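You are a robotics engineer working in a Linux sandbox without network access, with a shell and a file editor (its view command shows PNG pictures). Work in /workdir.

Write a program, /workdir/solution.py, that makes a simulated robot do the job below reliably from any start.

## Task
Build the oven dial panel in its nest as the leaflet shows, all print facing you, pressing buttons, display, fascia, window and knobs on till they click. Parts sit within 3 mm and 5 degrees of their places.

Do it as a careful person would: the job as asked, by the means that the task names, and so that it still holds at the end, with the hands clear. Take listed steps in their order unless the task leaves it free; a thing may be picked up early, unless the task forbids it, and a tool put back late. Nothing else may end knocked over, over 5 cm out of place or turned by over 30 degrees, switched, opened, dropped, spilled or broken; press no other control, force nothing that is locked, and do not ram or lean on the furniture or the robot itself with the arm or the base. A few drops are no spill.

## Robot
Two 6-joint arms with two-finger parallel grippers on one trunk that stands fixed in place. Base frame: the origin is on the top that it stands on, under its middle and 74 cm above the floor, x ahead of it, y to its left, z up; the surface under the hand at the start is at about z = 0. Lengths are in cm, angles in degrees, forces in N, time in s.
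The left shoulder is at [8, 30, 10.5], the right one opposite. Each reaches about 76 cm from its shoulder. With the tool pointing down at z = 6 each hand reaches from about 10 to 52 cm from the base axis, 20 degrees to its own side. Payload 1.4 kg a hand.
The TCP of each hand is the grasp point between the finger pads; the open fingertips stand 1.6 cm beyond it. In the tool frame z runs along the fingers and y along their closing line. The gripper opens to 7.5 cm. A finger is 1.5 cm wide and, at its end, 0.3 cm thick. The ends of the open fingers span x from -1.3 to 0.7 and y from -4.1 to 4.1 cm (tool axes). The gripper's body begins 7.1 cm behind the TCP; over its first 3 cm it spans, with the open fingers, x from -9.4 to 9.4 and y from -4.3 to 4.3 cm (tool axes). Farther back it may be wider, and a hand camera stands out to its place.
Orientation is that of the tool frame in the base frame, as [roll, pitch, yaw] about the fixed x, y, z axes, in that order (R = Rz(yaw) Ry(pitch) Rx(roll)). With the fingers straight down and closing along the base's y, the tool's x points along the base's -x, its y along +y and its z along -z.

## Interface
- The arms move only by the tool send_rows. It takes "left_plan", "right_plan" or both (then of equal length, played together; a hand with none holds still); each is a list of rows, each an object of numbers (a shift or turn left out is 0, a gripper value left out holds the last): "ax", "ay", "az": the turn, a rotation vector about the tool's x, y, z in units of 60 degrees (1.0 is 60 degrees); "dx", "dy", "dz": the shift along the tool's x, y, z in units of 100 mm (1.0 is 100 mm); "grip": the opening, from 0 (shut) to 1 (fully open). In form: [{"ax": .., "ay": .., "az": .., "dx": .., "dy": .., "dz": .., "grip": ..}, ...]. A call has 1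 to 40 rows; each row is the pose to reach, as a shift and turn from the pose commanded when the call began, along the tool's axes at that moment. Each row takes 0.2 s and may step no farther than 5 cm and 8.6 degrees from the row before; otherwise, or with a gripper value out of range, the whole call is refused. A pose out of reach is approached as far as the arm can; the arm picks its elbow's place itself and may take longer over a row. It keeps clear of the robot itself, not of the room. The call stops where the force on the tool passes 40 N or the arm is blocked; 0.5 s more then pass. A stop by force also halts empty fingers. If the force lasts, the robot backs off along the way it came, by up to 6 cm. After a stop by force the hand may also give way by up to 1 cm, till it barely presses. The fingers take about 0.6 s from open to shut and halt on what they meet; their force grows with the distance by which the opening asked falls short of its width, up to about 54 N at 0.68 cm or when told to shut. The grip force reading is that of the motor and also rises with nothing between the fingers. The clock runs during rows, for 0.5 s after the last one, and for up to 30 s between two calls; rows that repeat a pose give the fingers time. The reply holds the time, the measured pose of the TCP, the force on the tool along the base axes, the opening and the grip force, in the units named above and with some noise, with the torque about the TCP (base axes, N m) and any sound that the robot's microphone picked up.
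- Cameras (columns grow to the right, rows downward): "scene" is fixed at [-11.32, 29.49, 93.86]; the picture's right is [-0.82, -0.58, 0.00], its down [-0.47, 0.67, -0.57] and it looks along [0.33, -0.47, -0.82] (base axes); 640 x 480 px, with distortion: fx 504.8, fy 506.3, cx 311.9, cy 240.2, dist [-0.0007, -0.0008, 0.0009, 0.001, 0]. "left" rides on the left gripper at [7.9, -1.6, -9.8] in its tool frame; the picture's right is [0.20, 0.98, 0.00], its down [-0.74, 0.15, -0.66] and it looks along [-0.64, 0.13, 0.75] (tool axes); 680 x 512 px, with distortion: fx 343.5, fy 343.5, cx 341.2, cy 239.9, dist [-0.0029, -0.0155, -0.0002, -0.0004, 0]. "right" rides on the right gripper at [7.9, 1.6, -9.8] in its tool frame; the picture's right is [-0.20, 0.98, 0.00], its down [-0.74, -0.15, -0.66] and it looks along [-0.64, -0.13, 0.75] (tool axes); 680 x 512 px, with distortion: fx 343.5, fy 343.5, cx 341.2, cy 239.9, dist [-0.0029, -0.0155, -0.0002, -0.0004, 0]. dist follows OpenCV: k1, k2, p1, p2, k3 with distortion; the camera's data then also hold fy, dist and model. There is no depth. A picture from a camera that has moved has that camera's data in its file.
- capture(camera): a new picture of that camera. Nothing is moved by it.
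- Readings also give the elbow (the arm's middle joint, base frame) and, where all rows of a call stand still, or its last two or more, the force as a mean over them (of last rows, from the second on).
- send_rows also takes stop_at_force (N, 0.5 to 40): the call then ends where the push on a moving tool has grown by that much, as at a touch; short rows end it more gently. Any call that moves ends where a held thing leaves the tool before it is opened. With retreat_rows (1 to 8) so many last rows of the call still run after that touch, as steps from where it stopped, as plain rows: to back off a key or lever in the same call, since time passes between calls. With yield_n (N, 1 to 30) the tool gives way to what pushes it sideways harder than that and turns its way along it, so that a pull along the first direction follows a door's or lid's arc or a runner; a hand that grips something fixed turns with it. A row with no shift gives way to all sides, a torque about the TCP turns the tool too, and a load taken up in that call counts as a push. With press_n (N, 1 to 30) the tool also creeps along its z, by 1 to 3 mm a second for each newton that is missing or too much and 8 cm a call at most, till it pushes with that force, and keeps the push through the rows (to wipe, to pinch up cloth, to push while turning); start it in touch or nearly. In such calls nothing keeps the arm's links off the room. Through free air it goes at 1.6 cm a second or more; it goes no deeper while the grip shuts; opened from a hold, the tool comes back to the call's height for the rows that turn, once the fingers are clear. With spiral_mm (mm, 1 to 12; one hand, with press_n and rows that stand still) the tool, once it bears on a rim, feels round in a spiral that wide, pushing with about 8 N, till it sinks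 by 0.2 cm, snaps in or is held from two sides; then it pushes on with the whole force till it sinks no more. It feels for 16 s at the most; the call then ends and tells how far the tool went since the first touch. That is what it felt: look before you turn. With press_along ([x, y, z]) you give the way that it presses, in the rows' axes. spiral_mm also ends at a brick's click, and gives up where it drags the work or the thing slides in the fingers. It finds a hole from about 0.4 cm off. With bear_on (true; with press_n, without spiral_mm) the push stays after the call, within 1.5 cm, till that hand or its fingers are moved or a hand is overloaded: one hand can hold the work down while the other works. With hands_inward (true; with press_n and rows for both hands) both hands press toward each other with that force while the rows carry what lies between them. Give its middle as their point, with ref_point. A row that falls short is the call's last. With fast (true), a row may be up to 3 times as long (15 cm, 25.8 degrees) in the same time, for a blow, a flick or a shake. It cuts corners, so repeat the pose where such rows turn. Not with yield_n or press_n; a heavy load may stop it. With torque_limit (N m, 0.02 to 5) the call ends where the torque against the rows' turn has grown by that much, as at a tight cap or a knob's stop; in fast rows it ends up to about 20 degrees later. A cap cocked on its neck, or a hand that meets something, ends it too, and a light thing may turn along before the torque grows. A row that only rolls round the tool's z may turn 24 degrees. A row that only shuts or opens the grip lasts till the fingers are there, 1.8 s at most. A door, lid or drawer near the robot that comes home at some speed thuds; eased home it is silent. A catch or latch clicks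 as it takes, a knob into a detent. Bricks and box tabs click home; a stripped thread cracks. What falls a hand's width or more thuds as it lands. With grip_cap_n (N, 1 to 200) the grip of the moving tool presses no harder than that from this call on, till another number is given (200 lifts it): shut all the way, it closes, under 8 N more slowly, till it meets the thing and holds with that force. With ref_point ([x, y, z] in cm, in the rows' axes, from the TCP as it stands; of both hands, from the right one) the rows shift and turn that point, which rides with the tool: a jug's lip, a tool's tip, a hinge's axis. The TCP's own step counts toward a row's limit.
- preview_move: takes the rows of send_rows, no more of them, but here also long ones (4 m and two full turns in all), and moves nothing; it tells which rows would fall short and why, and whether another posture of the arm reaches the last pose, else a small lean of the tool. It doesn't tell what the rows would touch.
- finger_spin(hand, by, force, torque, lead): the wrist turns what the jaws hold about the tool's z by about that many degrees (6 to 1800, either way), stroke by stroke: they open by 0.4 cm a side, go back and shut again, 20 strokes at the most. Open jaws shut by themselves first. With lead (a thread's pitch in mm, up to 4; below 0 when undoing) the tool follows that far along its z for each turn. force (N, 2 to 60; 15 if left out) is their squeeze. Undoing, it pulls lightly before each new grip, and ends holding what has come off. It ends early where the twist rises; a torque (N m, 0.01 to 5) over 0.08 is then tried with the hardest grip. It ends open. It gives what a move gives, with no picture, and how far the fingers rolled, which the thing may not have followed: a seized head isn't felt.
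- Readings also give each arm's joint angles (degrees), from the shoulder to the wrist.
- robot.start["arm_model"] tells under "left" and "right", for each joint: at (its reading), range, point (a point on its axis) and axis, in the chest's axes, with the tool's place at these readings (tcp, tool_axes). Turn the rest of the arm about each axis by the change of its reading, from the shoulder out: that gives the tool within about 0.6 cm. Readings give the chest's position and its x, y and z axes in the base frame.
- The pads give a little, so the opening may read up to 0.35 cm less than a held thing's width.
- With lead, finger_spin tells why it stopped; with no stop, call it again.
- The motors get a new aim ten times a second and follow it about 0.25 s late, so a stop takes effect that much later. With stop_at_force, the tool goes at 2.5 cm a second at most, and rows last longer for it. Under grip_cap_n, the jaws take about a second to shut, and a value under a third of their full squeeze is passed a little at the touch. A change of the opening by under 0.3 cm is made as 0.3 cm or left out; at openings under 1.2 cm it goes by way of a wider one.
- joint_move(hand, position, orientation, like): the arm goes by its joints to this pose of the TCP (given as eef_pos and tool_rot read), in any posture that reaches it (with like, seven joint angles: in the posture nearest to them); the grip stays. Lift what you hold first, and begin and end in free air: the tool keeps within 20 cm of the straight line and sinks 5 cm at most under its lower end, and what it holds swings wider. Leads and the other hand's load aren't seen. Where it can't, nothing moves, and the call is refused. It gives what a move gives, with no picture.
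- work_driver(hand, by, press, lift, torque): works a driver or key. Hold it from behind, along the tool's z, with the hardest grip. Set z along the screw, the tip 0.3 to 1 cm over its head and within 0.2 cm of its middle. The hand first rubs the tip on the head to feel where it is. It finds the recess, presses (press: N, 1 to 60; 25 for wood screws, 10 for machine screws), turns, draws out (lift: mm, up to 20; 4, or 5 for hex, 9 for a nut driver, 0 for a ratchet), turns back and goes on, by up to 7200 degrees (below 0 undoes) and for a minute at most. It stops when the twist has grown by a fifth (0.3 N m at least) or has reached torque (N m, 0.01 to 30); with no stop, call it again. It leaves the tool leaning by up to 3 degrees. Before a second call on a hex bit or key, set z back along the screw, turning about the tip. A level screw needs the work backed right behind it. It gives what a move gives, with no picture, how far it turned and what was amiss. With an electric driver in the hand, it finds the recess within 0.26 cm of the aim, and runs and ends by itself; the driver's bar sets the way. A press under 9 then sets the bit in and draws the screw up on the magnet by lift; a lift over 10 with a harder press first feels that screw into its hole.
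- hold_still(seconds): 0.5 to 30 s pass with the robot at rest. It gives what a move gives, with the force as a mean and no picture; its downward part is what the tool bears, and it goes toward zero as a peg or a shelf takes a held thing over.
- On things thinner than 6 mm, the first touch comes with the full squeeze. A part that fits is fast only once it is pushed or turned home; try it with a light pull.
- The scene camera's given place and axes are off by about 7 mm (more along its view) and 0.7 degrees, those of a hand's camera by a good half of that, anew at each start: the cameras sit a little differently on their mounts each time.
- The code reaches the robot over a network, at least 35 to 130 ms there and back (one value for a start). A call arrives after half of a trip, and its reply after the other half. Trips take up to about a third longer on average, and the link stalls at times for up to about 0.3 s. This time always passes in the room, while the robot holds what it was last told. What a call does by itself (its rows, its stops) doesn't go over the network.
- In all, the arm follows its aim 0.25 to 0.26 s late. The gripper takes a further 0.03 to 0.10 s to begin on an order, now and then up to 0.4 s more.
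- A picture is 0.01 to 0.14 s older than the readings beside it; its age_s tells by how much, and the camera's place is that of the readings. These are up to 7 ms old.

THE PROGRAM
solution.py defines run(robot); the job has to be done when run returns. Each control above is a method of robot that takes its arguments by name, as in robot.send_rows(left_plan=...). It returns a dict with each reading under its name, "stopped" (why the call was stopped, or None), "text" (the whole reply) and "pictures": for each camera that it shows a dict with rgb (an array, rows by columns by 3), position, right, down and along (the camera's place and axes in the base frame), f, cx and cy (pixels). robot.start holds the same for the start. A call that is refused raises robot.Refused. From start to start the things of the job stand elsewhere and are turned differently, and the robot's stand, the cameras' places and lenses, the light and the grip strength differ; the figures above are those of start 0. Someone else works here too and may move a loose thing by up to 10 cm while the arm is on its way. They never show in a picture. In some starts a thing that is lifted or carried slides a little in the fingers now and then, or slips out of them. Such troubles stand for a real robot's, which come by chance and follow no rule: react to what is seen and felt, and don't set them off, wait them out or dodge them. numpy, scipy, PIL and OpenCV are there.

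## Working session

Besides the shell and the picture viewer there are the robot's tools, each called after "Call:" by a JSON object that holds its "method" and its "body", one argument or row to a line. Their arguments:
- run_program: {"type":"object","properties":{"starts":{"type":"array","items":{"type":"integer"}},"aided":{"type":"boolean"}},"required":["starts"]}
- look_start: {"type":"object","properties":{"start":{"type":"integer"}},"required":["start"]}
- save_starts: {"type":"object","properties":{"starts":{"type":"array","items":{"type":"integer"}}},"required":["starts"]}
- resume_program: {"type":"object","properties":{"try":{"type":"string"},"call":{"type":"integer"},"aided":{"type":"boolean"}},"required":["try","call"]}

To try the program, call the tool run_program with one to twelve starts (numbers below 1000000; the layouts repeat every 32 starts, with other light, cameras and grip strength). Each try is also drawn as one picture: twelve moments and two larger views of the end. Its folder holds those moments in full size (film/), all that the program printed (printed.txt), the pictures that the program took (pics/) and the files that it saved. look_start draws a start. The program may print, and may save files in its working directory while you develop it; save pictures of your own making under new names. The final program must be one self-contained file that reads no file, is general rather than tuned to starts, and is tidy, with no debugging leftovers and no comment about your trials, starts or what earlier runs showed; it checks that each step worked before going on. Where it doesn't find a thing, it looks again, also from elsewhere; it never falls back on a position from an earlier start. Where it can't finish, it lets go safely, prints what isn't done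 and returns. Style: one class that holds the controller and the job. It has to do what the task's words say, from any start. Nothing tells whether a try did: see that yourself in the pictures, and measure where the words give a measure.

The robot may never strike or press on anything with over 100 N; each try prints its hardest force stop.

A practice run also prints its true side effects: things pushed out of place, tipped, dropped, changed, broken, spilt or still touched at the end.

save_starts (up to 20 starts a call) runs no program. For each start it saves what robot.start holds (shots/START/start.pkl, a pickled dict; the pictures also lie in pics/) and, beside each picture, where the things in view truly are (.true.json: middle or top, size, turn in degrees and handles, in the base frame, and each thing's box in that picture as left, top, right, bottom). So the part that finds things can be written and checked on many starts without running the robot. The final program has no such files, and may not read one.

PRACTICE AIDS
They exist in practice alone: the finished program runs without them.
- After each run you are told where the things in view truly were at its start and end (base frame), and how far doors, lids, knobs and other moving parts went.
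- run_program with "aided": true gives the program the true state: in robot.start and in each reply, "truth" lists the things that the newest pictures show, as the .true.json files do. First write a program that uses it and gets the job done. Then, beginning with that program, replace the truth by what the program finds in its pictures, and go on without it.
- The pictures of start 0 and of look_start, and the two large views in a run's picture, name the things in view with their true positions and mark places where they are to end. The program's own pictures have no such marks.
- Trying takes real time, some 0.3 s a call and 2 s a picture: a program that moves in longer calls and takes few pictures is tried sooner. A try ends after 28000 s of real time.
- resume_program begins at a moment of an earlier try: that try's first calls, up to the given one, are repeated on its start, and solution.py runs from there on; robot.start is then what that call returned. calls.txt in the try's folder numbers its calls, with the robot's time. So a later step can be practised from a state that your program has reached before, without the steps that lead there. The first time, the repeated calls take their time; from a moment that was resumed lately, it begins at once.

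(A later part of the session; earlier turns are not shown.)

```bash
cd /workdir && cat src/e_map.py
```

```text
# ---------------------------------------------------------------- the controller and the job

HANDS = ("left", "right")
HOME = np.array([0.0, 25.0, 75.0, 80.0, 0.0, 0.0])
OFFSETS = spread(0.8, 0.8, 1.4, 2.8, 1.6, 2.5)
DRIFT = spread(0.2, 0.3, 0.3, 0.5, 0.35, 0.3)
BACKLASH = np.array([0.19, 0.0, 0.0, 0.1, 0.07, 0.0])  # between a joint's reading and its link
PLAY = np.array([0.29, 0.1, 0.52, 0.44, 0.39, 0.37])  # by which friction holds a joint short of its command
STIFFNESS = np.radians([80.0, 80.0, 80.0, 10.0, 10.0, 10.0])  # N m a degree
TIPS, FOREMOST = np.array([0.0, 0.0, 1.2]), np.array([0.3, 0.0, 1.6])
SWEEPS = (((8, 72, 85, -26, 90), (-55, -25, 5, 35, 65)), ((8, 72, 85, 26, -90), (-85, -60, -35, -10, 15, 40)),
          ((10, 65, 85, 0, 0), (-80, -55, -30, -5, 20, 45, 70)))
SEARCH = ((0, 0), (0, 0), (0.14, 0), (-0.14, 0), (0, 0.12), (0, -0.12), (0.28, 0), (-0.28, 0),
          *product((0.17, -0.17), repeat=2))
ROW_KEYS, ROW_UNITS = ("dx", "dy", "dz", "ax", "ay", "az"), (10, 10, 10, 60, 60, 60)
NEARBY = (6, 8, 12, 20, 20, 25)  # postures that differ by less are likely to meet the same obstacle
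FIXTURES = [*block(circle(-2, 0, 17, 8), 0, 90, ANY, show="").solids,
            *(block(circle(*at[:2], 12, 8), 0, 16, ANY, show="").solids[0] for at in SHOULDER.values()),
            *(bulk(*at[:2], 8, 21, 0, 0.6).solids[0] for at in SHOULDER.values())]
LOW_THINGS = bulk(0, 0, 400, 400, -9, 2.0).solids  # what may lie anywhere on the table


def cheapest(options):
    return min(filter(None, options), key=lambda option: option.cost, default=None)


class Hitch(Exception):
    """Something didn't go as planned."""


class PanelBuilder:
    """Finds the parts, keeps track of them and of the arms' true places, and builds the panel.

    One Kalman filter holds the pose of each thing and the errors of each arm's readings: offsets of
    the joints, a drift of them that changes with the posture, and a shift of the whole arm.
    """

    def __init__(self, robot):
        self.robot, self.reply = robot, robot.start
        self.things = [Record(name=name, kind=kind, shape=kind.shape, stance=kind.stances[0], pose=None, seat=None,
                              last=None, moves=0) for name, kind in KINDS.items() for _ in range(kind.count)]
        for i, thing in enumerate(self.things):
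            thing.slot = slice(30 + 6 * i, 36 + 6 * i)
        self.named = {thing.name: thing for thing in self.things}
        self.nest, self.board = self.named["nest"], self.named["board"]
        self.nest.seat = np.eye(4)
        self.steps, self.snapped, self.unheard, self.refuted = list(STEPS), False, [], []
        self.doubt = np.zeros((self.things[-1].slot.stop,) * 2)
        self.arms = [self.make_arm(hand, 15 * i) for i, hand in enumerate(HANDS)]

    def make_arm(self, hand, first):
        aim, picture = read_tool(self.reply, hand), self.reply["pictures"][hand]
        q, mount = joints_for(hand, aim), inverse(aim) @ read_camera(picture)
        arm = Record(hand=hand, aim=aim, command=q, joints=q, links=q, seen_at=q, slack=np.zeros((2, 6)),
                     given_mount=mount, mount=mount, gains=make_view(picture).gains, errors=np.zeros(15),
                     slot=slice(first, first + 15), drift=slice(first + 6, first + 12),
                     opening=self.reply[hand + "_gripper_width"], grip=1.0, held=None, parked=True, adrift=False,
                     barred=[])
        # The errors nearly cancel at the tool's home.
        mix = np.eye(15)
        mix[12:, :6] = -(adjoint(shift(*-tool_pose(hand, HOME)[:3, 3])) @ joint_twists(joint_frames(hand, HOME)))[:3]
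        self.doubt[arm.slot, arm.slot] = mix @ block_diag(OFFSETS, DRIFT, spread(0.4, 0.4, 0.4)) @ mix.T
        arm.surprise = mix @ block_diag(OFFSETS / 8, DRIFT, spread(0.3, 0.3, 0.3)) @ mix.T
        return arm

    # ------------------------------------------------------------ knowing where things are

    def known(self, *but):
        return [thing for thing in self.things if thing.pose is not None and all(thing is not other for other in but)]

    def loose(self, *but):
        return [thing for thing in self.known(*but) if thing.kind.grips and thing.seat is None]

    @staticmethod
    def frames(arm, links):
        """The true frames of the joints and the tool at these readings."""
        base = shift(*arm.errors[12:])
        return [base @ frame for frame in joint_frames(arm.hand, links + arm.errors[:6] + arm.errors[6:12])]

    def tool(self, arm, links=None):
        return self.frames(arm, arm.links if links is None else links)[-1]

    @staticmethod
    def links_for(arm, pose, margin=3.0):
        """The readings at which the tool truly has this pose, or None if it is out of reach."""
        true = joints_for(arm.hand, shift(*-arm.errors[12:]) @ pose)
        q = true - arm.errors[:6] - arm.errors[6:12]
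        within = (np.minimum(q, true) > JOINT_LOW + margin) & (q < JOINT_HIGH - margin)
        return q if within.all() else None

    def camera(self, shot):
        return self.tool(shot.arm, shot.links) @ shot.arm.mount

    def make_shot(self, arm, picture):
        joints = joints_for(arm.hand, read_camera(picture) @ inverse(arm.given_mount))
        view = make_view(picture, arm.gains)
        arm.gains = view.gains
        cover_gripper(view, arm.hand, arm.mount, arm.opening)
        return Record(arm=arm, view=view, links=np.clip(arm.links, joints - BACKLASH, joints + BACKLASH))

    def find_mount(self, arm, picture):
        """Measures where the camera truly sits, from the outline of the open fingers."""
        guess = inverse(arm.given_mount)
        lever = adjoint(arm.given_mount)
        result = fit_widely(make_view(picture, arm.gains), finger_shape(arm.opening), guess,
                            lever @ spread(0.22, 0.22, 0.42, 0.3, 0.3, 0.3) @ lever.T)
        arm.mount = inverse(result.pose)
        return result.share

    def attend(self, shot):
        """Lets the arm's drift change with the posture of this shot."""
        arm = shot.arm
        keep = np.exp(-np.linalg.norm(shot.links - arm.seen_at) / 40)
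        arm.seen_at = shot.links
        arm.errors[6:12] *= keep
        self.doubt[arm.drift] *= keep
        self.doubt[:, arm.drift] *= keep
        self.doubt[arm.drift, arm.drift] += (1 - keep ** 2) * DRIFT

    def relation(self, arm, links, thing):
        """How the filter's errors move a thing relative to the hand, in the thing's frame."""
        slope = np.zeros((6, len(self.doubt)))
        slope[:, thing.slot] = np.eye(6)
        twists = joint_twists(self.frames(arm, links))
        slope[:, arm.slot] = -np.hstack([twists, twists, np.eye(6, 3)])
        return adjoint(inverse(thing.pose)) @ slope

    def expect(self, shot, thing):
        slope = self.relation(shot.arm, shot.links, thing)
        doubt = slope @ self.doubt @ slope.T + spread(0.015, 0.015, 0.03, 0.2, 0.1, 0.05)
        return Record(pose=inverse(self.camera(shot)) @ thing.pose, slope=slope, doubt=doubt)

    def learn(self, expected, result):
        """Updates the filter with a fit. The samples of a fit err together, so they count for less."""
        prior, information = np.linalg.inv(expected.doubt), result.information / 4
        pull = (prior + result.information) @ to_twist(inverse(expected.pose) @ result.pose) / 4
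        after = np.linalg.inv(prior + information)
        gain = self.doubt @ expected.slope.T @ prior
        step = gain @ after @ pull
        self.doubt -= gain @ (expected.doubt - after) @ gain.T
        self.doubt = (self.doubt + self.doubt.T) / 2
        for arm in self.arms:
            arm.errors += step[arm.slot]
        for thing in self.known():
            thing.pose = thing.pose @ to_pose(adjoint(inverse(thing.pose)) @ step[thing.slot])

    def put(self, thing, pose, doubt, base=None):
        """Starts a thing's record afresh; its doubt is counted from its base, if it has one."""
        self.doubt[thing.slot] = self.doubt[base.slot] if base else 0
        self.doubt[:, thing.slot] = self.doubt[:, base.slot] if base else 0
        thing.pose = pose
        self.loosen(thing, doubt)

    def loosen(self, thing, doubt):
        self.doubt[thing.slot, thing.slot] += adjoint(thing.pose) @ doubt @ adjoint(thing.pose).T

    def view_for(self, shot, thing):
        """A shot's view less the loose parts that may hide a thing."""
        view, eye = shot.view, inverse(self.camera(shot))
        for other in self.loose(thing):
            if thing.name in GROUND + other.kind.lies_on or thing.seat is not None:
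                view = blanked(view, other.kind, eye @ other.pose)
        return view

    def measure(self, shot, thing):
        """Fits a thing where it is expected. True if it is there, False if not, None if it can't be seen."""
        arm, view, expected = shot.arm, self.view_for(shot, thing), self.expect(shot, thing)
        result = fit_well(view, thing.shape, expected.pose, expected.doubt)
        if thing is self.nest and 0 < result.share < 0.6:  # the filter may be too sure of the arm
            slope = expected.slope[:, arm.slot]
            other = fit_well(view, thing.shape, expected.pose, expected.doubt + slope @ arm.surprise @ slope.T)
            if other.share > 0.5 and other.count > 1.3 * result.count + 10:
                self.doubt[arm.slot, arm.slot] += arm.surprise
                expected, result = self.expect(shot, thing), other
                self.surprised(shot, other)  # DEV
        thing.result = result  # DEV
        if result.count < result.share * 25 or not result.count:
            return None
        if result.share < 0.42:
            return False
        self.learn(expected, result)
        return True

    def seek(self, shot, thing, pose, wide, effort):
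        """Fits a thing within about `wide` of a pose, either way round. The filter stays as it is."""
        kind, view, camera, results = thing.kind, self.view_for(shot, thing), self.camera(shot), []
        yaw = 0.1 if kind.round else 4.0 if kind.length > 10 else 10.0
        own = spread(wide * (1.5 if kind.length > 10 else 1.0), wide, kind.raised[1], *kind.leans, yaw)
        for flip in (0, 180)[:1 + kind.keyed]:
            trial = Record(pose=pose @ turn(Z, flip), slot=thing.slot)
            if thing.name in ("nest", "rest") and trial.pose[0, 1] < 0:  # these face the robot
                continue
            slope = self.relation(shot.arm, shot.links, trial)[:, :30]
            slope[:2] = 0
            guess, doubt = inverse(camera) @ trial.pose, own + slope @ self.doubt[:30, :30] @ slope.T
            fits = [fit_widely(view, thing.shape, guess @ turn(X, lean), doubt)
                    for lean in ((0, -22, 22) if kind.leans[0] > 10 else (0,))]
            results.append(polish(view, thing.shape, guess, doubt, max(fits, key=lambda f: f.merit), effort))
        # The display's pins make it lean toward its lower edge.
        return max(results, key=lambda result: result.merit * (0.8 if (camera @ result.pose)[2, 1] < -0.2 else 1))

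    def ground(self, x, y):
        """The height of what a part would stand on at this place."""
        heights = np.arange(0.025, 2, 0.05)
        solids = self.obstacles(*(thing for thing in self.things if thing.name not in GROUND))
        inside = distances(np.column_stack([np.tile([x, y], (len(heights), 1)), heights]), solids) < 0
        return heights[inside].max(initial=-0.025) + 0.025

    def accept(self, shot, thing, result):
        """Enters a fit as the thing's new place: flat on the ground if that fits as well."""
        kind, seen = thing.kind, self.camera(shot) @ result.pose @ inverse(thing.stance)
        lever, (x, y) = adjoint(inverse(thing.stance)), seen[:2, 3]
        yaw = 0.1 if kind.round and lean_of(thing.stance) < 45 else 40
        flat = self.ground(x, y) if kind.length < 10 else 0.0, 0.03, np.divide(kind.leans, 15)
        for height, rise, leans in (flat, (*kind.raised, kind.leans))[not kind.flat:]:
            self.put(thing, shift(x, y, height) @ turn(Z, yaw_of(seen)) @ thing.stance,
                     lever @ spread(20, 20, rise, *leans, yaw) @ lever.T)
            expected = self.expect(shot, thing)
            task = self.view_for(shot, thing), thing.shape, expected.pose, expected.doubt
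            again = polish(*task, fit(*task, (6, 4, 3), result.pose), 50)
            if again.merit > 0.72 * result.merit:
                break
        self.learn(expected, again)

    def unclaimed(self, shot, kind):
        """Where to look for a kind of thing in a shot: not on known things, but for those that it may lie on."""
        free, eye = np.ones_like(shot.view.free), inverse(self.camera(shot))
        for other in self.known():
            corners = np.maximum(apply(other.pose, box_corners(other.kind)), [-999, -999, 0])
            cover(shot.view, free, apply(eye, corners), 0, 2 * (other.name in kind.lies_on))
        return free * shot.view.free

    def find(self, thing, shots, wary=False):
        """Searches shots for a thing whose place is unknown. If wary, a faint likeness from afar is only a hint."""
        kind, finds = thing.kind, []
        for looks in [kind] + [Record(**{**vars(kind), **kind.askew})] if kind.askew else [kind]:
            spots = [(colour, pose, shot) for shot in shots
                     for colour, pose in spot(shot.view, self.camera(shot), looks, self.unclaimed(shot, kind))]
            for colour, pose, shot in sorted(spots, key=lambda s: -s[0])[:12]:
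                trust = 0.4 ** sum(name == thing.name and np.hypot(*(at - pose[:2, 3])) < 1.5 for name, at in self.refuted)
                far = np.linalg.norm((self.camera(shot) - pose)[:3, 3]) > 27
                bar = (0.17 if kind.length < 10 else 0.12) * (1.7 if wary and far else 1.0)
                if all(colour * trust * 0.8 / bar > other.rank for other in finds):
                    result = self.seek(shot, thing, pose, 0.3 + kind.length / 20, 30 if far else 100)
                    score = colour * result.share ** 2 / bar
                    finds.append(Record(score=score, rank=score * trust, shot=shot, result=result, at=pose[:3, 3]))
                    finds[-1].colour, finds[-1].share = colour, result.share  # DEV
        finds.sort(key=lambda find: -find.rank)
        thing.best = Record(colour=finds[0].colour, share=finds[0].share) if finds else Record(colour=0, share=0)  # DEV
        if finds and finds[0].score > 1:
            self.attend(finds[0].shot)
            self.accept(finds[0].shot, thing, finds[0].result)
            for shot in shots:
                if shot is not finds[0].shot:
                    self.attend(shot)
                    self.measure(shot, thing)
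        return [find.at for i, find in enumerate(finds) if all(np.linalg.norm(find.at - other.at) > 5 for other in finds[:i])]

    def find_leaflet(self, thing, shots):
        """Searches for the leaflet by its lower part: paper inside its edges, the table outside."""
        kind, lean = thing.kind, turn(X, 60)
        rim = [((x, 0), (0, -1)) for x in np.linspace(-17, 17, 12)]
        rim += [((side * kind.length / 2, y), (side, 0)) for side in (-1, 1) for y in (1, 3, 5, 7)]
        offsets = np.array([-2.2, -1.2, -0.4, 0.4, 1.2, 2.2])
        points = np.array([(*(np.array(at) + offset * np.array(out)), 0) for at, out in rim for offset in offsets])
        points = np.maximum(apply(lean, points), [-999, -999, 0])
        poses = np.array([shift(x, y) @ turn(Z, yaw) for x in np.arange(14, 32) + self.nest.pose[0, 3] - 4
                          for y in np.arange(-15, 15.1, 1.2) + self.nest.pose[1, 3] for yaw in range(-108, -71, 3)])
        points, scores = points @ poses[:, :3, :3].transpose(0, 2, 1) + poses[:, None, :3, 3], 0
        for shot in shots:
            tones = tone(shot.view.rgb)
            paper = np.float32((likeness(tones, kind.colours) - likeness(tones, [TABLE])) * shot.view.free)
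            seen = sample(paper, project(shot.view, apply(inverse(self.camera(shot)), points)))
            scores = scores - seen @ np.sign(np.tile(offsets, len(rim)))
        thing.best = Record(colour=scores.max() / 100, share=0)  # DEV
        if scores.max() > 20:
            self.put(thing, poses[scores.argmax()] @ lean @ shift(y=kind.width / 2), np.zeros((6, 6)))
```

```bash
cd /workdir && cat src/f_move.py
```

```text
    # ------------------------------------------------------------ moving

    def note(self, arm, reply):
        arm.joints = joints_for(arm.hand, read_tool(reply, arm.hand))
        arm.links = np.clip(arm.links, arm.joints - BACKLASH, arm.joints + BACKLASH)
        arm.opening = reply[arm.hand + "_gripper_width"]
        self.reply = reply
        self.snapped |= any(line.startswith("heard") and ("snap" in line or "click" in line)
                            for line in reply["text"].splitlines())

    def send(self, arm, rows, opening=None, may_stop=False):
        """Plays a list of joint commands, in calls that each turn the tool by less than half a turn."""
        if opening is not None:
            arm.grip = float(np.clip(opening / 7.5, 0, 1))
        while rows:
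            twists = [to_twist(inverse(arm.aim) @ tool_pose(arm.hand, q)) for q in rows[:40]]
            twists = list(takewhile(lambda twist: np.linalg.norm(twist[3:]) < 150, twists))
            batch, rows = rows[:len(twists)], rows[len(twists):]
            plan = [dict(zip(ROW_KEYS, (twist / ROW_UNITS).tolist()), grip=arm.grip) for twist in twists]
            reply = self.robot.send_rows(**{arm.hand + "_plan": plan})
            for q in batch:
                arm.links = np.clip(arm.links, q - 1.0, q + 1.0)
            self.note(arm, reply)
            stop = reply["stopped"] or next((key for key in reply if "out of reach" in key), None)
            arm.command = arm.joints if stop else batch[-1]
            arm.aim = tool_pose(arm.hand, arm.command)
            arm.adrift |= bool(stop)
            if arm.held and arm.opening < arm.held.squeezed - 0.45:
                thing, arm.held = arm.held, None
                thing.last = apply(self.tool(arm), thing.grasp[:3, 3]) * [1, 1, 0]
                raise Hitch("the %s slipped out of the fingers" % thing.name)
            if stop and may_stop:
                return
            if stop:
                arm.barred.append(batch[-1])
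                raise Hitch("the arm was stopped: %s" % stop)

    @staticmethod
    def between(start, goal):
        """Joint commands from one posture to another, in steps that a row may take."""
        move = goal - start
        way = np.abs(move) @ [0.9, 0.9, 0.8, 0.42, 0.3, 0.08]
        angle = np.abs([move[0], move[1:4].sum(), move[4], move[5]]).sum()
        return list(np.linspace(start, goal, int(max(way / 4.0, angle / 8.0)) + 2)[1:])

    def lead(self, arm, way):
        """By how much commands have to run ahead for the joints to move this way."""
        radius = np.hypot(*(joint_frames(arm.hand, arm.joints)[3][:2, 3] - SHOULDER[arm.hand][:2]))
        play = PLAY + BACKLASH + np.array([0, 0.0165 * radius, 0, 0, 0, 0]) + np.where(way > 0, *arm.slack)
        return np.sign(way) * play

    def resync(self, arm):
        """After a stop the commanded pose is known only roughly; a move by joints sets it exactly."""
        reply = self.robot.joint_move(hand=arm.hand, position=arm.aim[:3, 3].tolist(),
                                      orientation=Rotation.from_matrix(arm.aim[:3, :3]).as_euler("xyz", True).tolist(),
                                      like=self.reply[arm.hand + "_joint angles"])
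        self.note(arm, reply)
        arm.adrift = False

    def steer(self, arm, path, moving):
        """Moves some joints along a path. One that falls short gets more lead next time, one that overshoots less."""
        move = path[-1] - arm.links
        rows = [np.where(moving, links + self.lead(arm, move), arm.joints) for links in path]
        self.send(arm, self.between(arm.command, rows[0]) + rows[1:] + rows[-1:])
        short = moving * np.sign(move) * (path[-1] + np.sign(move) * BACKLASH - arm.joints)
        arm.slack = np.clip(arm.slack + np.array([move > 0, move < 0]) * np.clip(0.6 * short, -0.2, 0.3), -0.4, 0.8)

    def glide(self, arm, goal, step=0.6):
        """Moves the tool along a straight line."""
        start = self.tool(arm)
        twist = to_twist(inverse(start) @ goal)
        count = int(max(np.linalg.norm(twist[:3]) / step, np.linalg.norm(twist[3:]) / 4)) + 1
        path = [self.links_for(arm, start @ to_pose(twist * (i + 1) / count), -1.0) for i in range(count)]
        if any(links is None for links in path):
            raise Hitch("a straight move is out of reach")
        self.steer(arm, path, abs(path[-1] - arm.links) > 0.1)

    def settle(self, arm, goal, point, half_length, tolerance):
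        """Brings a point of the tool to its place by small moves of as few joints as will do; returns their number."""
        weights = np.array([1, 1, 0.5, 0.04, 0.04, max(0.02, np.radians(half_length))])
        for moves in range(8):
            frames = self.frames(arm, arm.links)
            at = apply(frames[-1], point)
            error = weights * np.append(apply(goal, point) - at, to_twist(goal @ inverse(frames[-1]))[3:])
            if np.linalg.norm(error) < tolerance:
                break
            slope, options = weights[:, None] * (adjoint(shift(*-at)) @ joint_twists(frames)), []
            for moving in map(np.array, list(product((False, True), repeat=6))[1:]):
                move = np.linalg.lstsq(slope * moving, error, rcond=1e-6)[0]
                left = np.sum((slope @ move - error) ** 2) + np.sum((0.09 * slope * moving) ** 2)
                options.append((left, move, moving))
            _, move, moving = min(options, key=lambda option: option[0])
            self.steer(arm, [arm.links + move], moving)
        return moves

    def push(self, arm, goal, point, force):
        """Commands a pose of the tool, and beyond it as far as gives this force at a point of the tool."""
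        links = self.links_for(arm, goal, 0.5)
        if links is None:
            raise Hitch("a push is out of reach")
        frames = self.frames(arm, links)
        slope = (adjoint(shift(*-apply(frames[-1], point))) @ joint_twists(frames))[:3]
        beyond = np.degrees(slope.T @ force / 100) / STIFFNESS
        command = links + beyond + self.lead(arm, beyond) * np.minimum(abs(beyond), 1)
        self.send(arm, list(np.linspace(arm.command, command, 4)[1:]) + [command] * 2, may_stop=True)

    def ease(self, arm):
        """Takes the push off. What remains of it bends the arm a little."""
        self.send(arm, list(np.linspace(arm.command, arm.joints, 4)[1:]) + [arm.joints])
        self.send(arm, [arm.joints] * 2)
        self.doubt[arm.drift, arm.drift] += DRIFT / 3

    def set_fingers(self, arm, opening):
        self.send(arm, [arm.command] * 4, opening)

    def hand_points(self, opening):
        """Points on the outside of the gripper and wrist, in the tool's frame."""
        finger = np.array([[0.33, 0.03, 1.6], [0.33, 0.2, 1.55], [-0.75, 0.03, 1.2], [-0.75, 0.25, 1.2], [0.7, 0.03, 1.35],
                           [0.7, 0.38, 0.95], [0.7, 0.55, 0], [-1.3, 0.3, 0.6], [-1.9, 0.03, -0.1], [-1.9, 0.4, -0.1],
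                           [0.7, 0.76, -1.25], [-3, 0.3, -1.25], [0.7, 1.6, -3.2], [-5.15, 0.3, -3.7], [0.7, 2.4, -5.2],
                           [-8, 2.4, -6.6], [-3, 2.4, -6.6]]) + [0, opening / 2, 0]
        body = [*product((-9.4, -4, 1), (-4.6, 0, 4.6), (-7.1,)), *product((6.5, 9.5), (-4, 4), (-8.3,)),
                *product((11,), (-4, 4), (-10.1,)),
                *product((-8.5, 0), (-4, 4), (-14, -21, -27)), (-12, 0, -19), (-12, 0, -25)]
        return np.vstack([finger, finger * [1, -1, 1], body])

    @staticmethod
    def outline_points(kind):
        """Points round the foot of a thing, in its own frame."""
        if kind.round:
            return np.column_stack([circle(0, 0, kind.width, 8), np.full(8, kind.low)])
        xs = np.linspace(-kind.length / 2, kind.length / 2, int(kind.length / 2) + 2)
        return np.array(list(product(xs, (-kind.width / 2, 0, kind.width / 2), (kind.low,))))

    def obstacles(self, *but):
        solids = list(FIXTURES)
        for thing in self.known(*but):
            solids += moved(plain(thing.kind.shape), thing.pose).solids
        return solids

    @staticmethod
    def clearance(poses, points, solids):
        """The least distance of points, carried to each of the poses, from the table and the solids."""
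        poses = np.reshape(poses, (-1, 4, 4))
        points = points @ poses[:, :3, :3].transpose(0, 2, 1) + poses[:, None, :3, 3]
        return np.array([min(distances(some, solids).min(), some[:, 2].min()) for some in points])

    @staticmethod
    def elbow_room(arm, tool):
        """How much nearer the hand may come to either shoulder before the robot holds it off."""
        gaps = []
        for hand, shoulder in SHOULDER.items():
            point, radius, top = ((0, 0, -8), 12.6, 16) if hand == arm.hand else ((-4.4, 0, -10), 17.0, 45)
            x, y, z = apply(tool, point) - [*shoulder[:2], top]
            gaps.append(np.linalg.norm([x, y, max(z, 0)]) - radius)
        return min(gaps)

    def raised(self, arm, links, height):
        """A posture with the tool higher, and drawn in where that is out of reach."""
        pose = self.tool(arm, links)
        inward = unit(np.append(SHOULDER[arm.hand][:2] - pose[:2, 3], 0))
        options = (self.links_for(arm, shift(*(height * (Z + back * inward))) @ pose) for back in (0, 0.5, 1, 2))
        return next((option for option in options if option is not None), links)

    def routes(self, arm, start, goal, clear):
        """Postures to pass on the way from one to another: direct, higher, and then by ever wider detours."""
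        yield []
        for height in (3, 7):
            yield [self.raised(arm, start, height), self.raised(arm, goal, height)]
        chance = np.random.default_rng(0)
        for width in np.linspace(0.2, 1.5, 400):
            up, down = (self.raised(arm, q, chance.uniform(1, 7)) for q in (start, goal))
            shares = np.sort(chance.uniform(0, 1, (chance.integers(1, 3), 1)), 0)
            noise = width * (chance.normal(0, 1, (len(shares), 6)) * [10, 20, 20, 12, 12, 40] - [0, 20, 0, 0, 0, 0])
            noise[:, 3] -= noise[:, 1] + noise[:, 2]
            vias = np.clip(up + shares * (down - up) + noise, np.maximum(JOINT_LOW + 3, [-180, -30, 25, -90, -90, -180]),
                           np.minimum(JOINT_HIGH - 3, 140))
            if all(map(clear, vias)):
                yield [up, *vias, down]

    def travel(self, arm, goal, opening=None):
        """Goes to a posture by the first route that keeps clear of everything."""
        for other in self.arms:
            if other is not arm and not other.parked:
                self.park(other)
        if arm.adrift:
            self.resync(arm)
        points = self.hand_points(arm.opening if opening is None else max(opening, arm.opening))
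        if arm.held:
            points = np.vstack([points, apply(arm.held.grasp, self.outline_points(arm.held.kind))])
        solids, start, best = self.obstacles() + LOW_THINGS, arm.command, (-np.inf, None)
        ends = np.array([self.tool(arm, q) for q in (start, goal)])
        tight = self.clearance(ends, points, solids)
        for route in self.routes(arm, start, goal, lambda q: self.clearance(self.tool(arm, q), points, solids)[0] > 3):
            rows = [q for a, b in zip([start] + route, route + [goal]) for q in self.between(a, b) + [b]]
            poses = np.array([self.tool(arm, q) for q in rows])
            away = np.linalg.norm(poses[:, None, :3, 3] - ends[:, :3, 3], axis=2)
            spare = (self.clearance(poses, points, solids) - np.minimum(3, (tight - 0.4 + away / 5).min(1))).min()
            room = [self.elbow_room(arm, pose) for pose in poses]
            spare = min(spare, min(room) - min(0, room[0], room[-1]) + 0.5)
            best = max(best, (spare, rows), key=lambda option: option[0])
            if spare > 0:
                break
        if best[0] < -1.5:
            raise Hitch("no clear route")
        arm.parked, arm.slack = False, arm.slack / 2
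        self.spare = best[0]  # DEV
        self.send(arm, best[1] + [goal], opening)

    def park(self, arm):
        side = 1 if arm.hand == "left" else -1
        others = [other for other in self.arms if other is not arm]
        was, others[0].parked = others[0].parked, True
        self.travel(arm, np.array([40.0 * side, -10, 88, 85, 0, 0]))
        arm.parked, others[0].parked = True, was
```

```bash
cd /workdir && cat src/g_plan.py
```

```text
    # ------------------------------------------------------------ looking

    def shoot(self, arm):
        shot = self.make_shot(arm, self.robot.capture(camera=arm.hand)["pictures"][arm.hand])
        self.attend(shot)
        return shot

    def look(self, arm):
        """Takes a picture and lets the landmarks in it tell where the hand is."""
        shot = self.shoot(arm)
        if arm.held:
            self.measure_held(shot)
            shot.view = blanked(shot.view, arm.held.kind, inverse(arm.mount) @ arm.held.grasp)
        marks = [thing for thing in self.known() if thing.name in GROUND or thing is self.board and thing.seat is not None]
        shot.shows = [thing.name for thing in marks if self.measure(shot, thing)]
        return shot

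    @staticmethod
    def measure_held(shot):
        """Measures how the part sits in the fingers, and whether it has slid there."""
        arm, thing = shot.arm, shot.arm.held
        guess = inverse(arm.mount) @ thing.taken
        result = fit_widely(shot.view, thing.kind.carried, guess, thing.taken_doubt)
        slid = fit_well(shot.view, thing.kind.carried, guess, thing.slid_doubt)
        thing.result, thing.slid = result, slid  # DEV
        if slid.share > 0.5 and slid.count > 1.2 * result.count + 3:
            thing.taken = thing.grasp = arm.mount @ slid.pose
        elif result.share > 0.3:
            thing.grasp = arm.mount @ result.pose

    def sweep(self, posture, azimuths):
        """Pictures of the table from high above, with each arm in turn."""
        shots = []
        for arm in self.arms:
            side = np.array([1, 1, 1, 1, 1, 1] if arm.hand == "right" else [-1, 1, 1, 1, -1, -1])
            for azimuth in azimuths:
                goal = side * [azimuth, *posture]
                arm.parked = False
                self.send(arm, self.between(arm.command, goal) + [goal] * 2, 0.0)
                shots.append(self.shoot(arm))
            self.park(arm)
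        return shots

    def look_closer(self, point):
        """A picture of a place on the table from near by, or None if no arm gets there."""
        solids, points = self.obstacles(), self.hand_points(0.0)
        for arm in sorted(self.arms, key=lambda arm: np.linalg.norm(SHOULDER[arm.hand] - point)):
            azimuth = yaw_of(np.outer(point - SHOULDER[arm.hand], X))
            for lean, roll, back in product((0, 15, 30, 45), (90, -90, 0), (11, 16)):
                pose = shift(*point) @ turn(Z, azimuth) @ turn(Y, -lean) @ turn(Z, roll) @ DOWN @ shift(z=-back)
                links = self.links_for(arm, pose)
                if links is not None and self.clearance(pose, points, solids)[0] > 3:
                    self.travel(arm, links, 0.0)
                    return self.look(arm)
        return None

    def search(self, shots, wary):
        """Searches shots for what is missing, and looks closer where it seems to be and where it was.

        If wary, a thing that lies flat waits till what it may lie on is found.
        """
        for thing in self.things:
            needs = ["nest", *(thing.kind.lies_on if wary and thing.kind.flat else ())]
            if thing.pose is not None or any(self.named[name].pose is None for name in needs if name != thing.name):
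                continue
            if thing.name == "leaflet":
                self.find_leaflet(thing, shots)
                continue
            hints = self.find(thing, shots, wary and thing is not self.nest)
            for point in [*hints[:1], thing.last, *hints[1:3]] if self.named["leaflet"].pose is not None else ():
                shot = thing.pose is None and point is not None and self.look_closer(point)
                if shot:
                    shots.append(shot)
                    self.find(thing, [shot])

    def survey(self):
        """Finds afresh all that isn't in the panel, looking from more places while something is missing."""
        shots = []
        for sweep in SWEEPS:
            self.clear_hands()
            shots += self.sweep(*sweep)
            if sweep is SWEEPS[0]:
                for thing in self.known(self.named["leaflet"]):
                    if thing.seat is None:
                        thing.last, thing.pose = thing.pose[:3, 3], None
                for shot in shots if self.nest.pose is not None else ():
                    self.attend(shot)
                    self.measure(shot, self.nest)
            self.search(shots, sweep is not SWEEPS[-1])
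            if len(self.known()) == len(self.things):
                return

    # ------------------------------------------------------------ choosing how to take and place a part

    def seat_of(self, step):
        """Where a step's part belongs. The fascia has to fit both the plate and the board's buttons."""
        board = self.nest.pose if self.board.seat is None else self.board.pose @ inverse(self.board.seat)
        share = 1.0 if step.base == "board" else 0.5 if step.name == "fascia" else 0.0
        return self.nest.pose @ to_pose(share * to_twist(inverse(self.nest.pose) @ board)) @ step.seat

    def hover_height(self, thing, step):
        """How far above its seat a part is clear of the panel."""
        top = max(other.seat[2, 3] + other.kind.high for other in self.things if other.seat is not None)
        over = top + 1.0 - step.seat[2, 3] - thing.kind.low if thing.kind.length > 10 else 0
        return max(over, thing.kind.entry + 2.0)

    def hold_cost(self, arm, tool, points, solids, lift):
        """What speaks against a pose of the tool, or None if the arm can't come down to it."""
        links, above = self.links_for(arm, tool), self.links_for(arm, shift(z=lift) @ tool)
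        if links is None or above is None:
            return None
        room, lowest = self.elbow_room(arm, tool), apply(tool, points)[:, 2].min()
        gap = min(distances(apply(shift(z=up) @ tool, points), solids).min() for up in (0, 1.5, 3))
        if gap < 0.03 or lowest < -0.25 or room < 0:
            return None
        barred = sum(np.all(abs(q - some) < NEARBY) for q in arm.barred for some in (links, above))
        return (3 * max(0, 0.5 - gap) + 4 * max(0, 0.1 - lowest) + max(0, 55 - links[2]) / 20
                + max(0, links[2] - 130) / 15 + max(0, abs(links[5]) - 100) / 15 + abs(links[5]) / 400
                + (lean_of(tool @ DOWN) / 40) ** 2 + max(0, 2.5 - room) / 2 + 5 * barred)

    def best_turn(self, arm, thing, pose, grip, solids, wider=1.5, step=15, lift=3.0):
        """The cheapest of a thing's equal poses at which an arm can hold it so, with its cost, or None."""
        points = np.vstack([self.hand_points(min(grip.width + more, 7.5)) for more in (0, wider)])
        turns = [turn(Z, yaw) for yaw in range(0, 360, step if thing.kind.round else 360 if thing.kind.keyed else 180)]
        costs = (self.hold_cost(arm, pose @ turned @ grip.pose, points, solids, lift) for turned in turns)
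        return cheapest(Record(arm=arm, grip=grip, pose=pose, turn=turned, cost=cost)
                        for turned, cost in zip(turns, costs) if cost is not None)

    def picks(self, thing):
        solids = self.obstacles(thing)
        found = (self.best_turn(arm, thing, thing.pose, grip, solids)
                 for arm, grip in product(self.arms, thing.kind.grips))
        return sorted(filter(None, found), key=lambda pick: pick.cost + pick.grip.cost)

    def seatings(self, thing, step):
        """The ways to hold a part at its seat, by arm and grip."""
        solids = self.obstacles(thing, *self.on_nest())
        found = (self.best_turn(arm, thing, self.seat_of(step), grip, solids, 0.5, 90, self.hover_height(thing, step))
                 for arm, grip in product(self.arms, thing.kind.grips) if grip.tilt <= 15 and not grip.skew)
        return list(filter(None, found))

    def direct(self, thing, pose, seatings):
        """The cheapest way to take a part from a pose and seat it with the same grip, or None."""
        solids, options = self.obstacles(thing), []
        for place in seatings:
            pick = self.best_turn(place.arm, thing, pose, place.grip, solids)
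            if pick:
                options.append(Record(thing=thing, pick=pick, place=place, seats=True,
                                      cost=pick.cost + place.cost + 2 * place.grip.cost))
        return cheapest(options)

    def free_spots(self, thing, near):
        """Places on the bare table with room round them, those nearest to some points first."""
        kind, (x, y) = thing.kind, self.nest.pose[:2, 3]
        poses = [shift(x + dx, y + dy) @ turn(Z, yaw) for dx in range(-15, 19, 3) for dy in range(-39, 40, 3)
                 for yaw in ([0] if kind.round else range(0, 360, 30))]
        poses.sort(key=lambda pose: sum(np.sum((pose[:2, 3] - at[:2]) ** 2) for at in near))
        solids, points = self.obstacles(thing), self.outline_points(kind) * [1, 1, 0] + [0, 0, 0.15]
        solids = [planes[abs(planes[:, 2]) < 0.9] for planes in solids]
        return (pose for pose in poses if distances(apply(pose, points), solids).min() > 3.0)

    def detour(self, thing, picks):
        """The cheapest way to set a part down where it can then be taken for its seat, or None."""
        if not picks:
            return None
        seatings = self.seatings(thing, next(step for step in self.steps if step.name == thing.name))
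        near = [SHOULDER[way.arm.hand] + 22 * X for way in (cheapest(seatings), picks[0]) if way]
        solids, options, resting = self.obstacles(thing), [], thing.kind.stances[0]
        for ground in islice(self.free_spots(thing, near), 400):
            for pick, stance in product(picks[:6], thing.kind.stances):
                place = self.best_turn(pick.arm, thing, ground @ stance, pick.grip, solids, 1.0, 30)
                if place:
                    onward = self.direct(thing, ground @ resting, seatings)
                    cost = 2 + 4 * thing.moves + pick.cost + pick.grip.cost + place.cost + (onward.cost if onward else 99)
                    options.append(Record(thing=thing, pick=pick, place=place, seats=False, cost=cost))
                    break
            if sum(option.cost < 99 for option in options) >= (4 if thing.kind.round else 20):
                break
        return cheapest(options)

    def near(self, thing, margin, above=-1.0):
        """The loose parts whose foot comes within a margin of a thing's outline and is higher than its own."""
        kind = thing.kind
        solids = moved(bulk(0, 0, kind.length + 2 * margin, kind.width + 2 * margin, kind.low + above, 20),
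                       thing.pose).solids
        return [other for other in self.loose(thing)
                if distances(apply(other.pose, self.outline_points(other.kind)), solids).min() < 0]

    def on_nest(self):
        return self.near(self.nest, 0.8)

    def plan(self, step):
        """What to do next for a step: seat its part, or set it or what is in the way down elsewhere."""
        parts = [thing for thing in self.loose() if thing.name == step.name]
        if not parts:
            raise Hitch("the %s wasn't found" % step.name)
        ways = [self.detour(other, self.picks(other)) for thing in self.on_nest() or parts if thing.kind.length > 10
                for other in self.near(thing, 0.0, 0.5)]
        if not any(ways):
            ways = [self.detour(thing, self.picks(thing)) for thing in self.on_nest()]
        if not any(ways):
            ways = [self.direct(thing, thing.pose, self.seatings(thing, step)) for thing in parts]
            if not any(way and way.cost < 4 for way in ways):
                ways += [self.detour(thing, self.picks(thing)) for thing in parts]
        if not any(ways):
            ways = [self.detour(other, self.picks(other)) for other in self.near(parts[0], 3.0)]
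        if not any(ways):
            raise Hitch("there is no way to take the %s" % step.name)
        return cheapest(ways)
```

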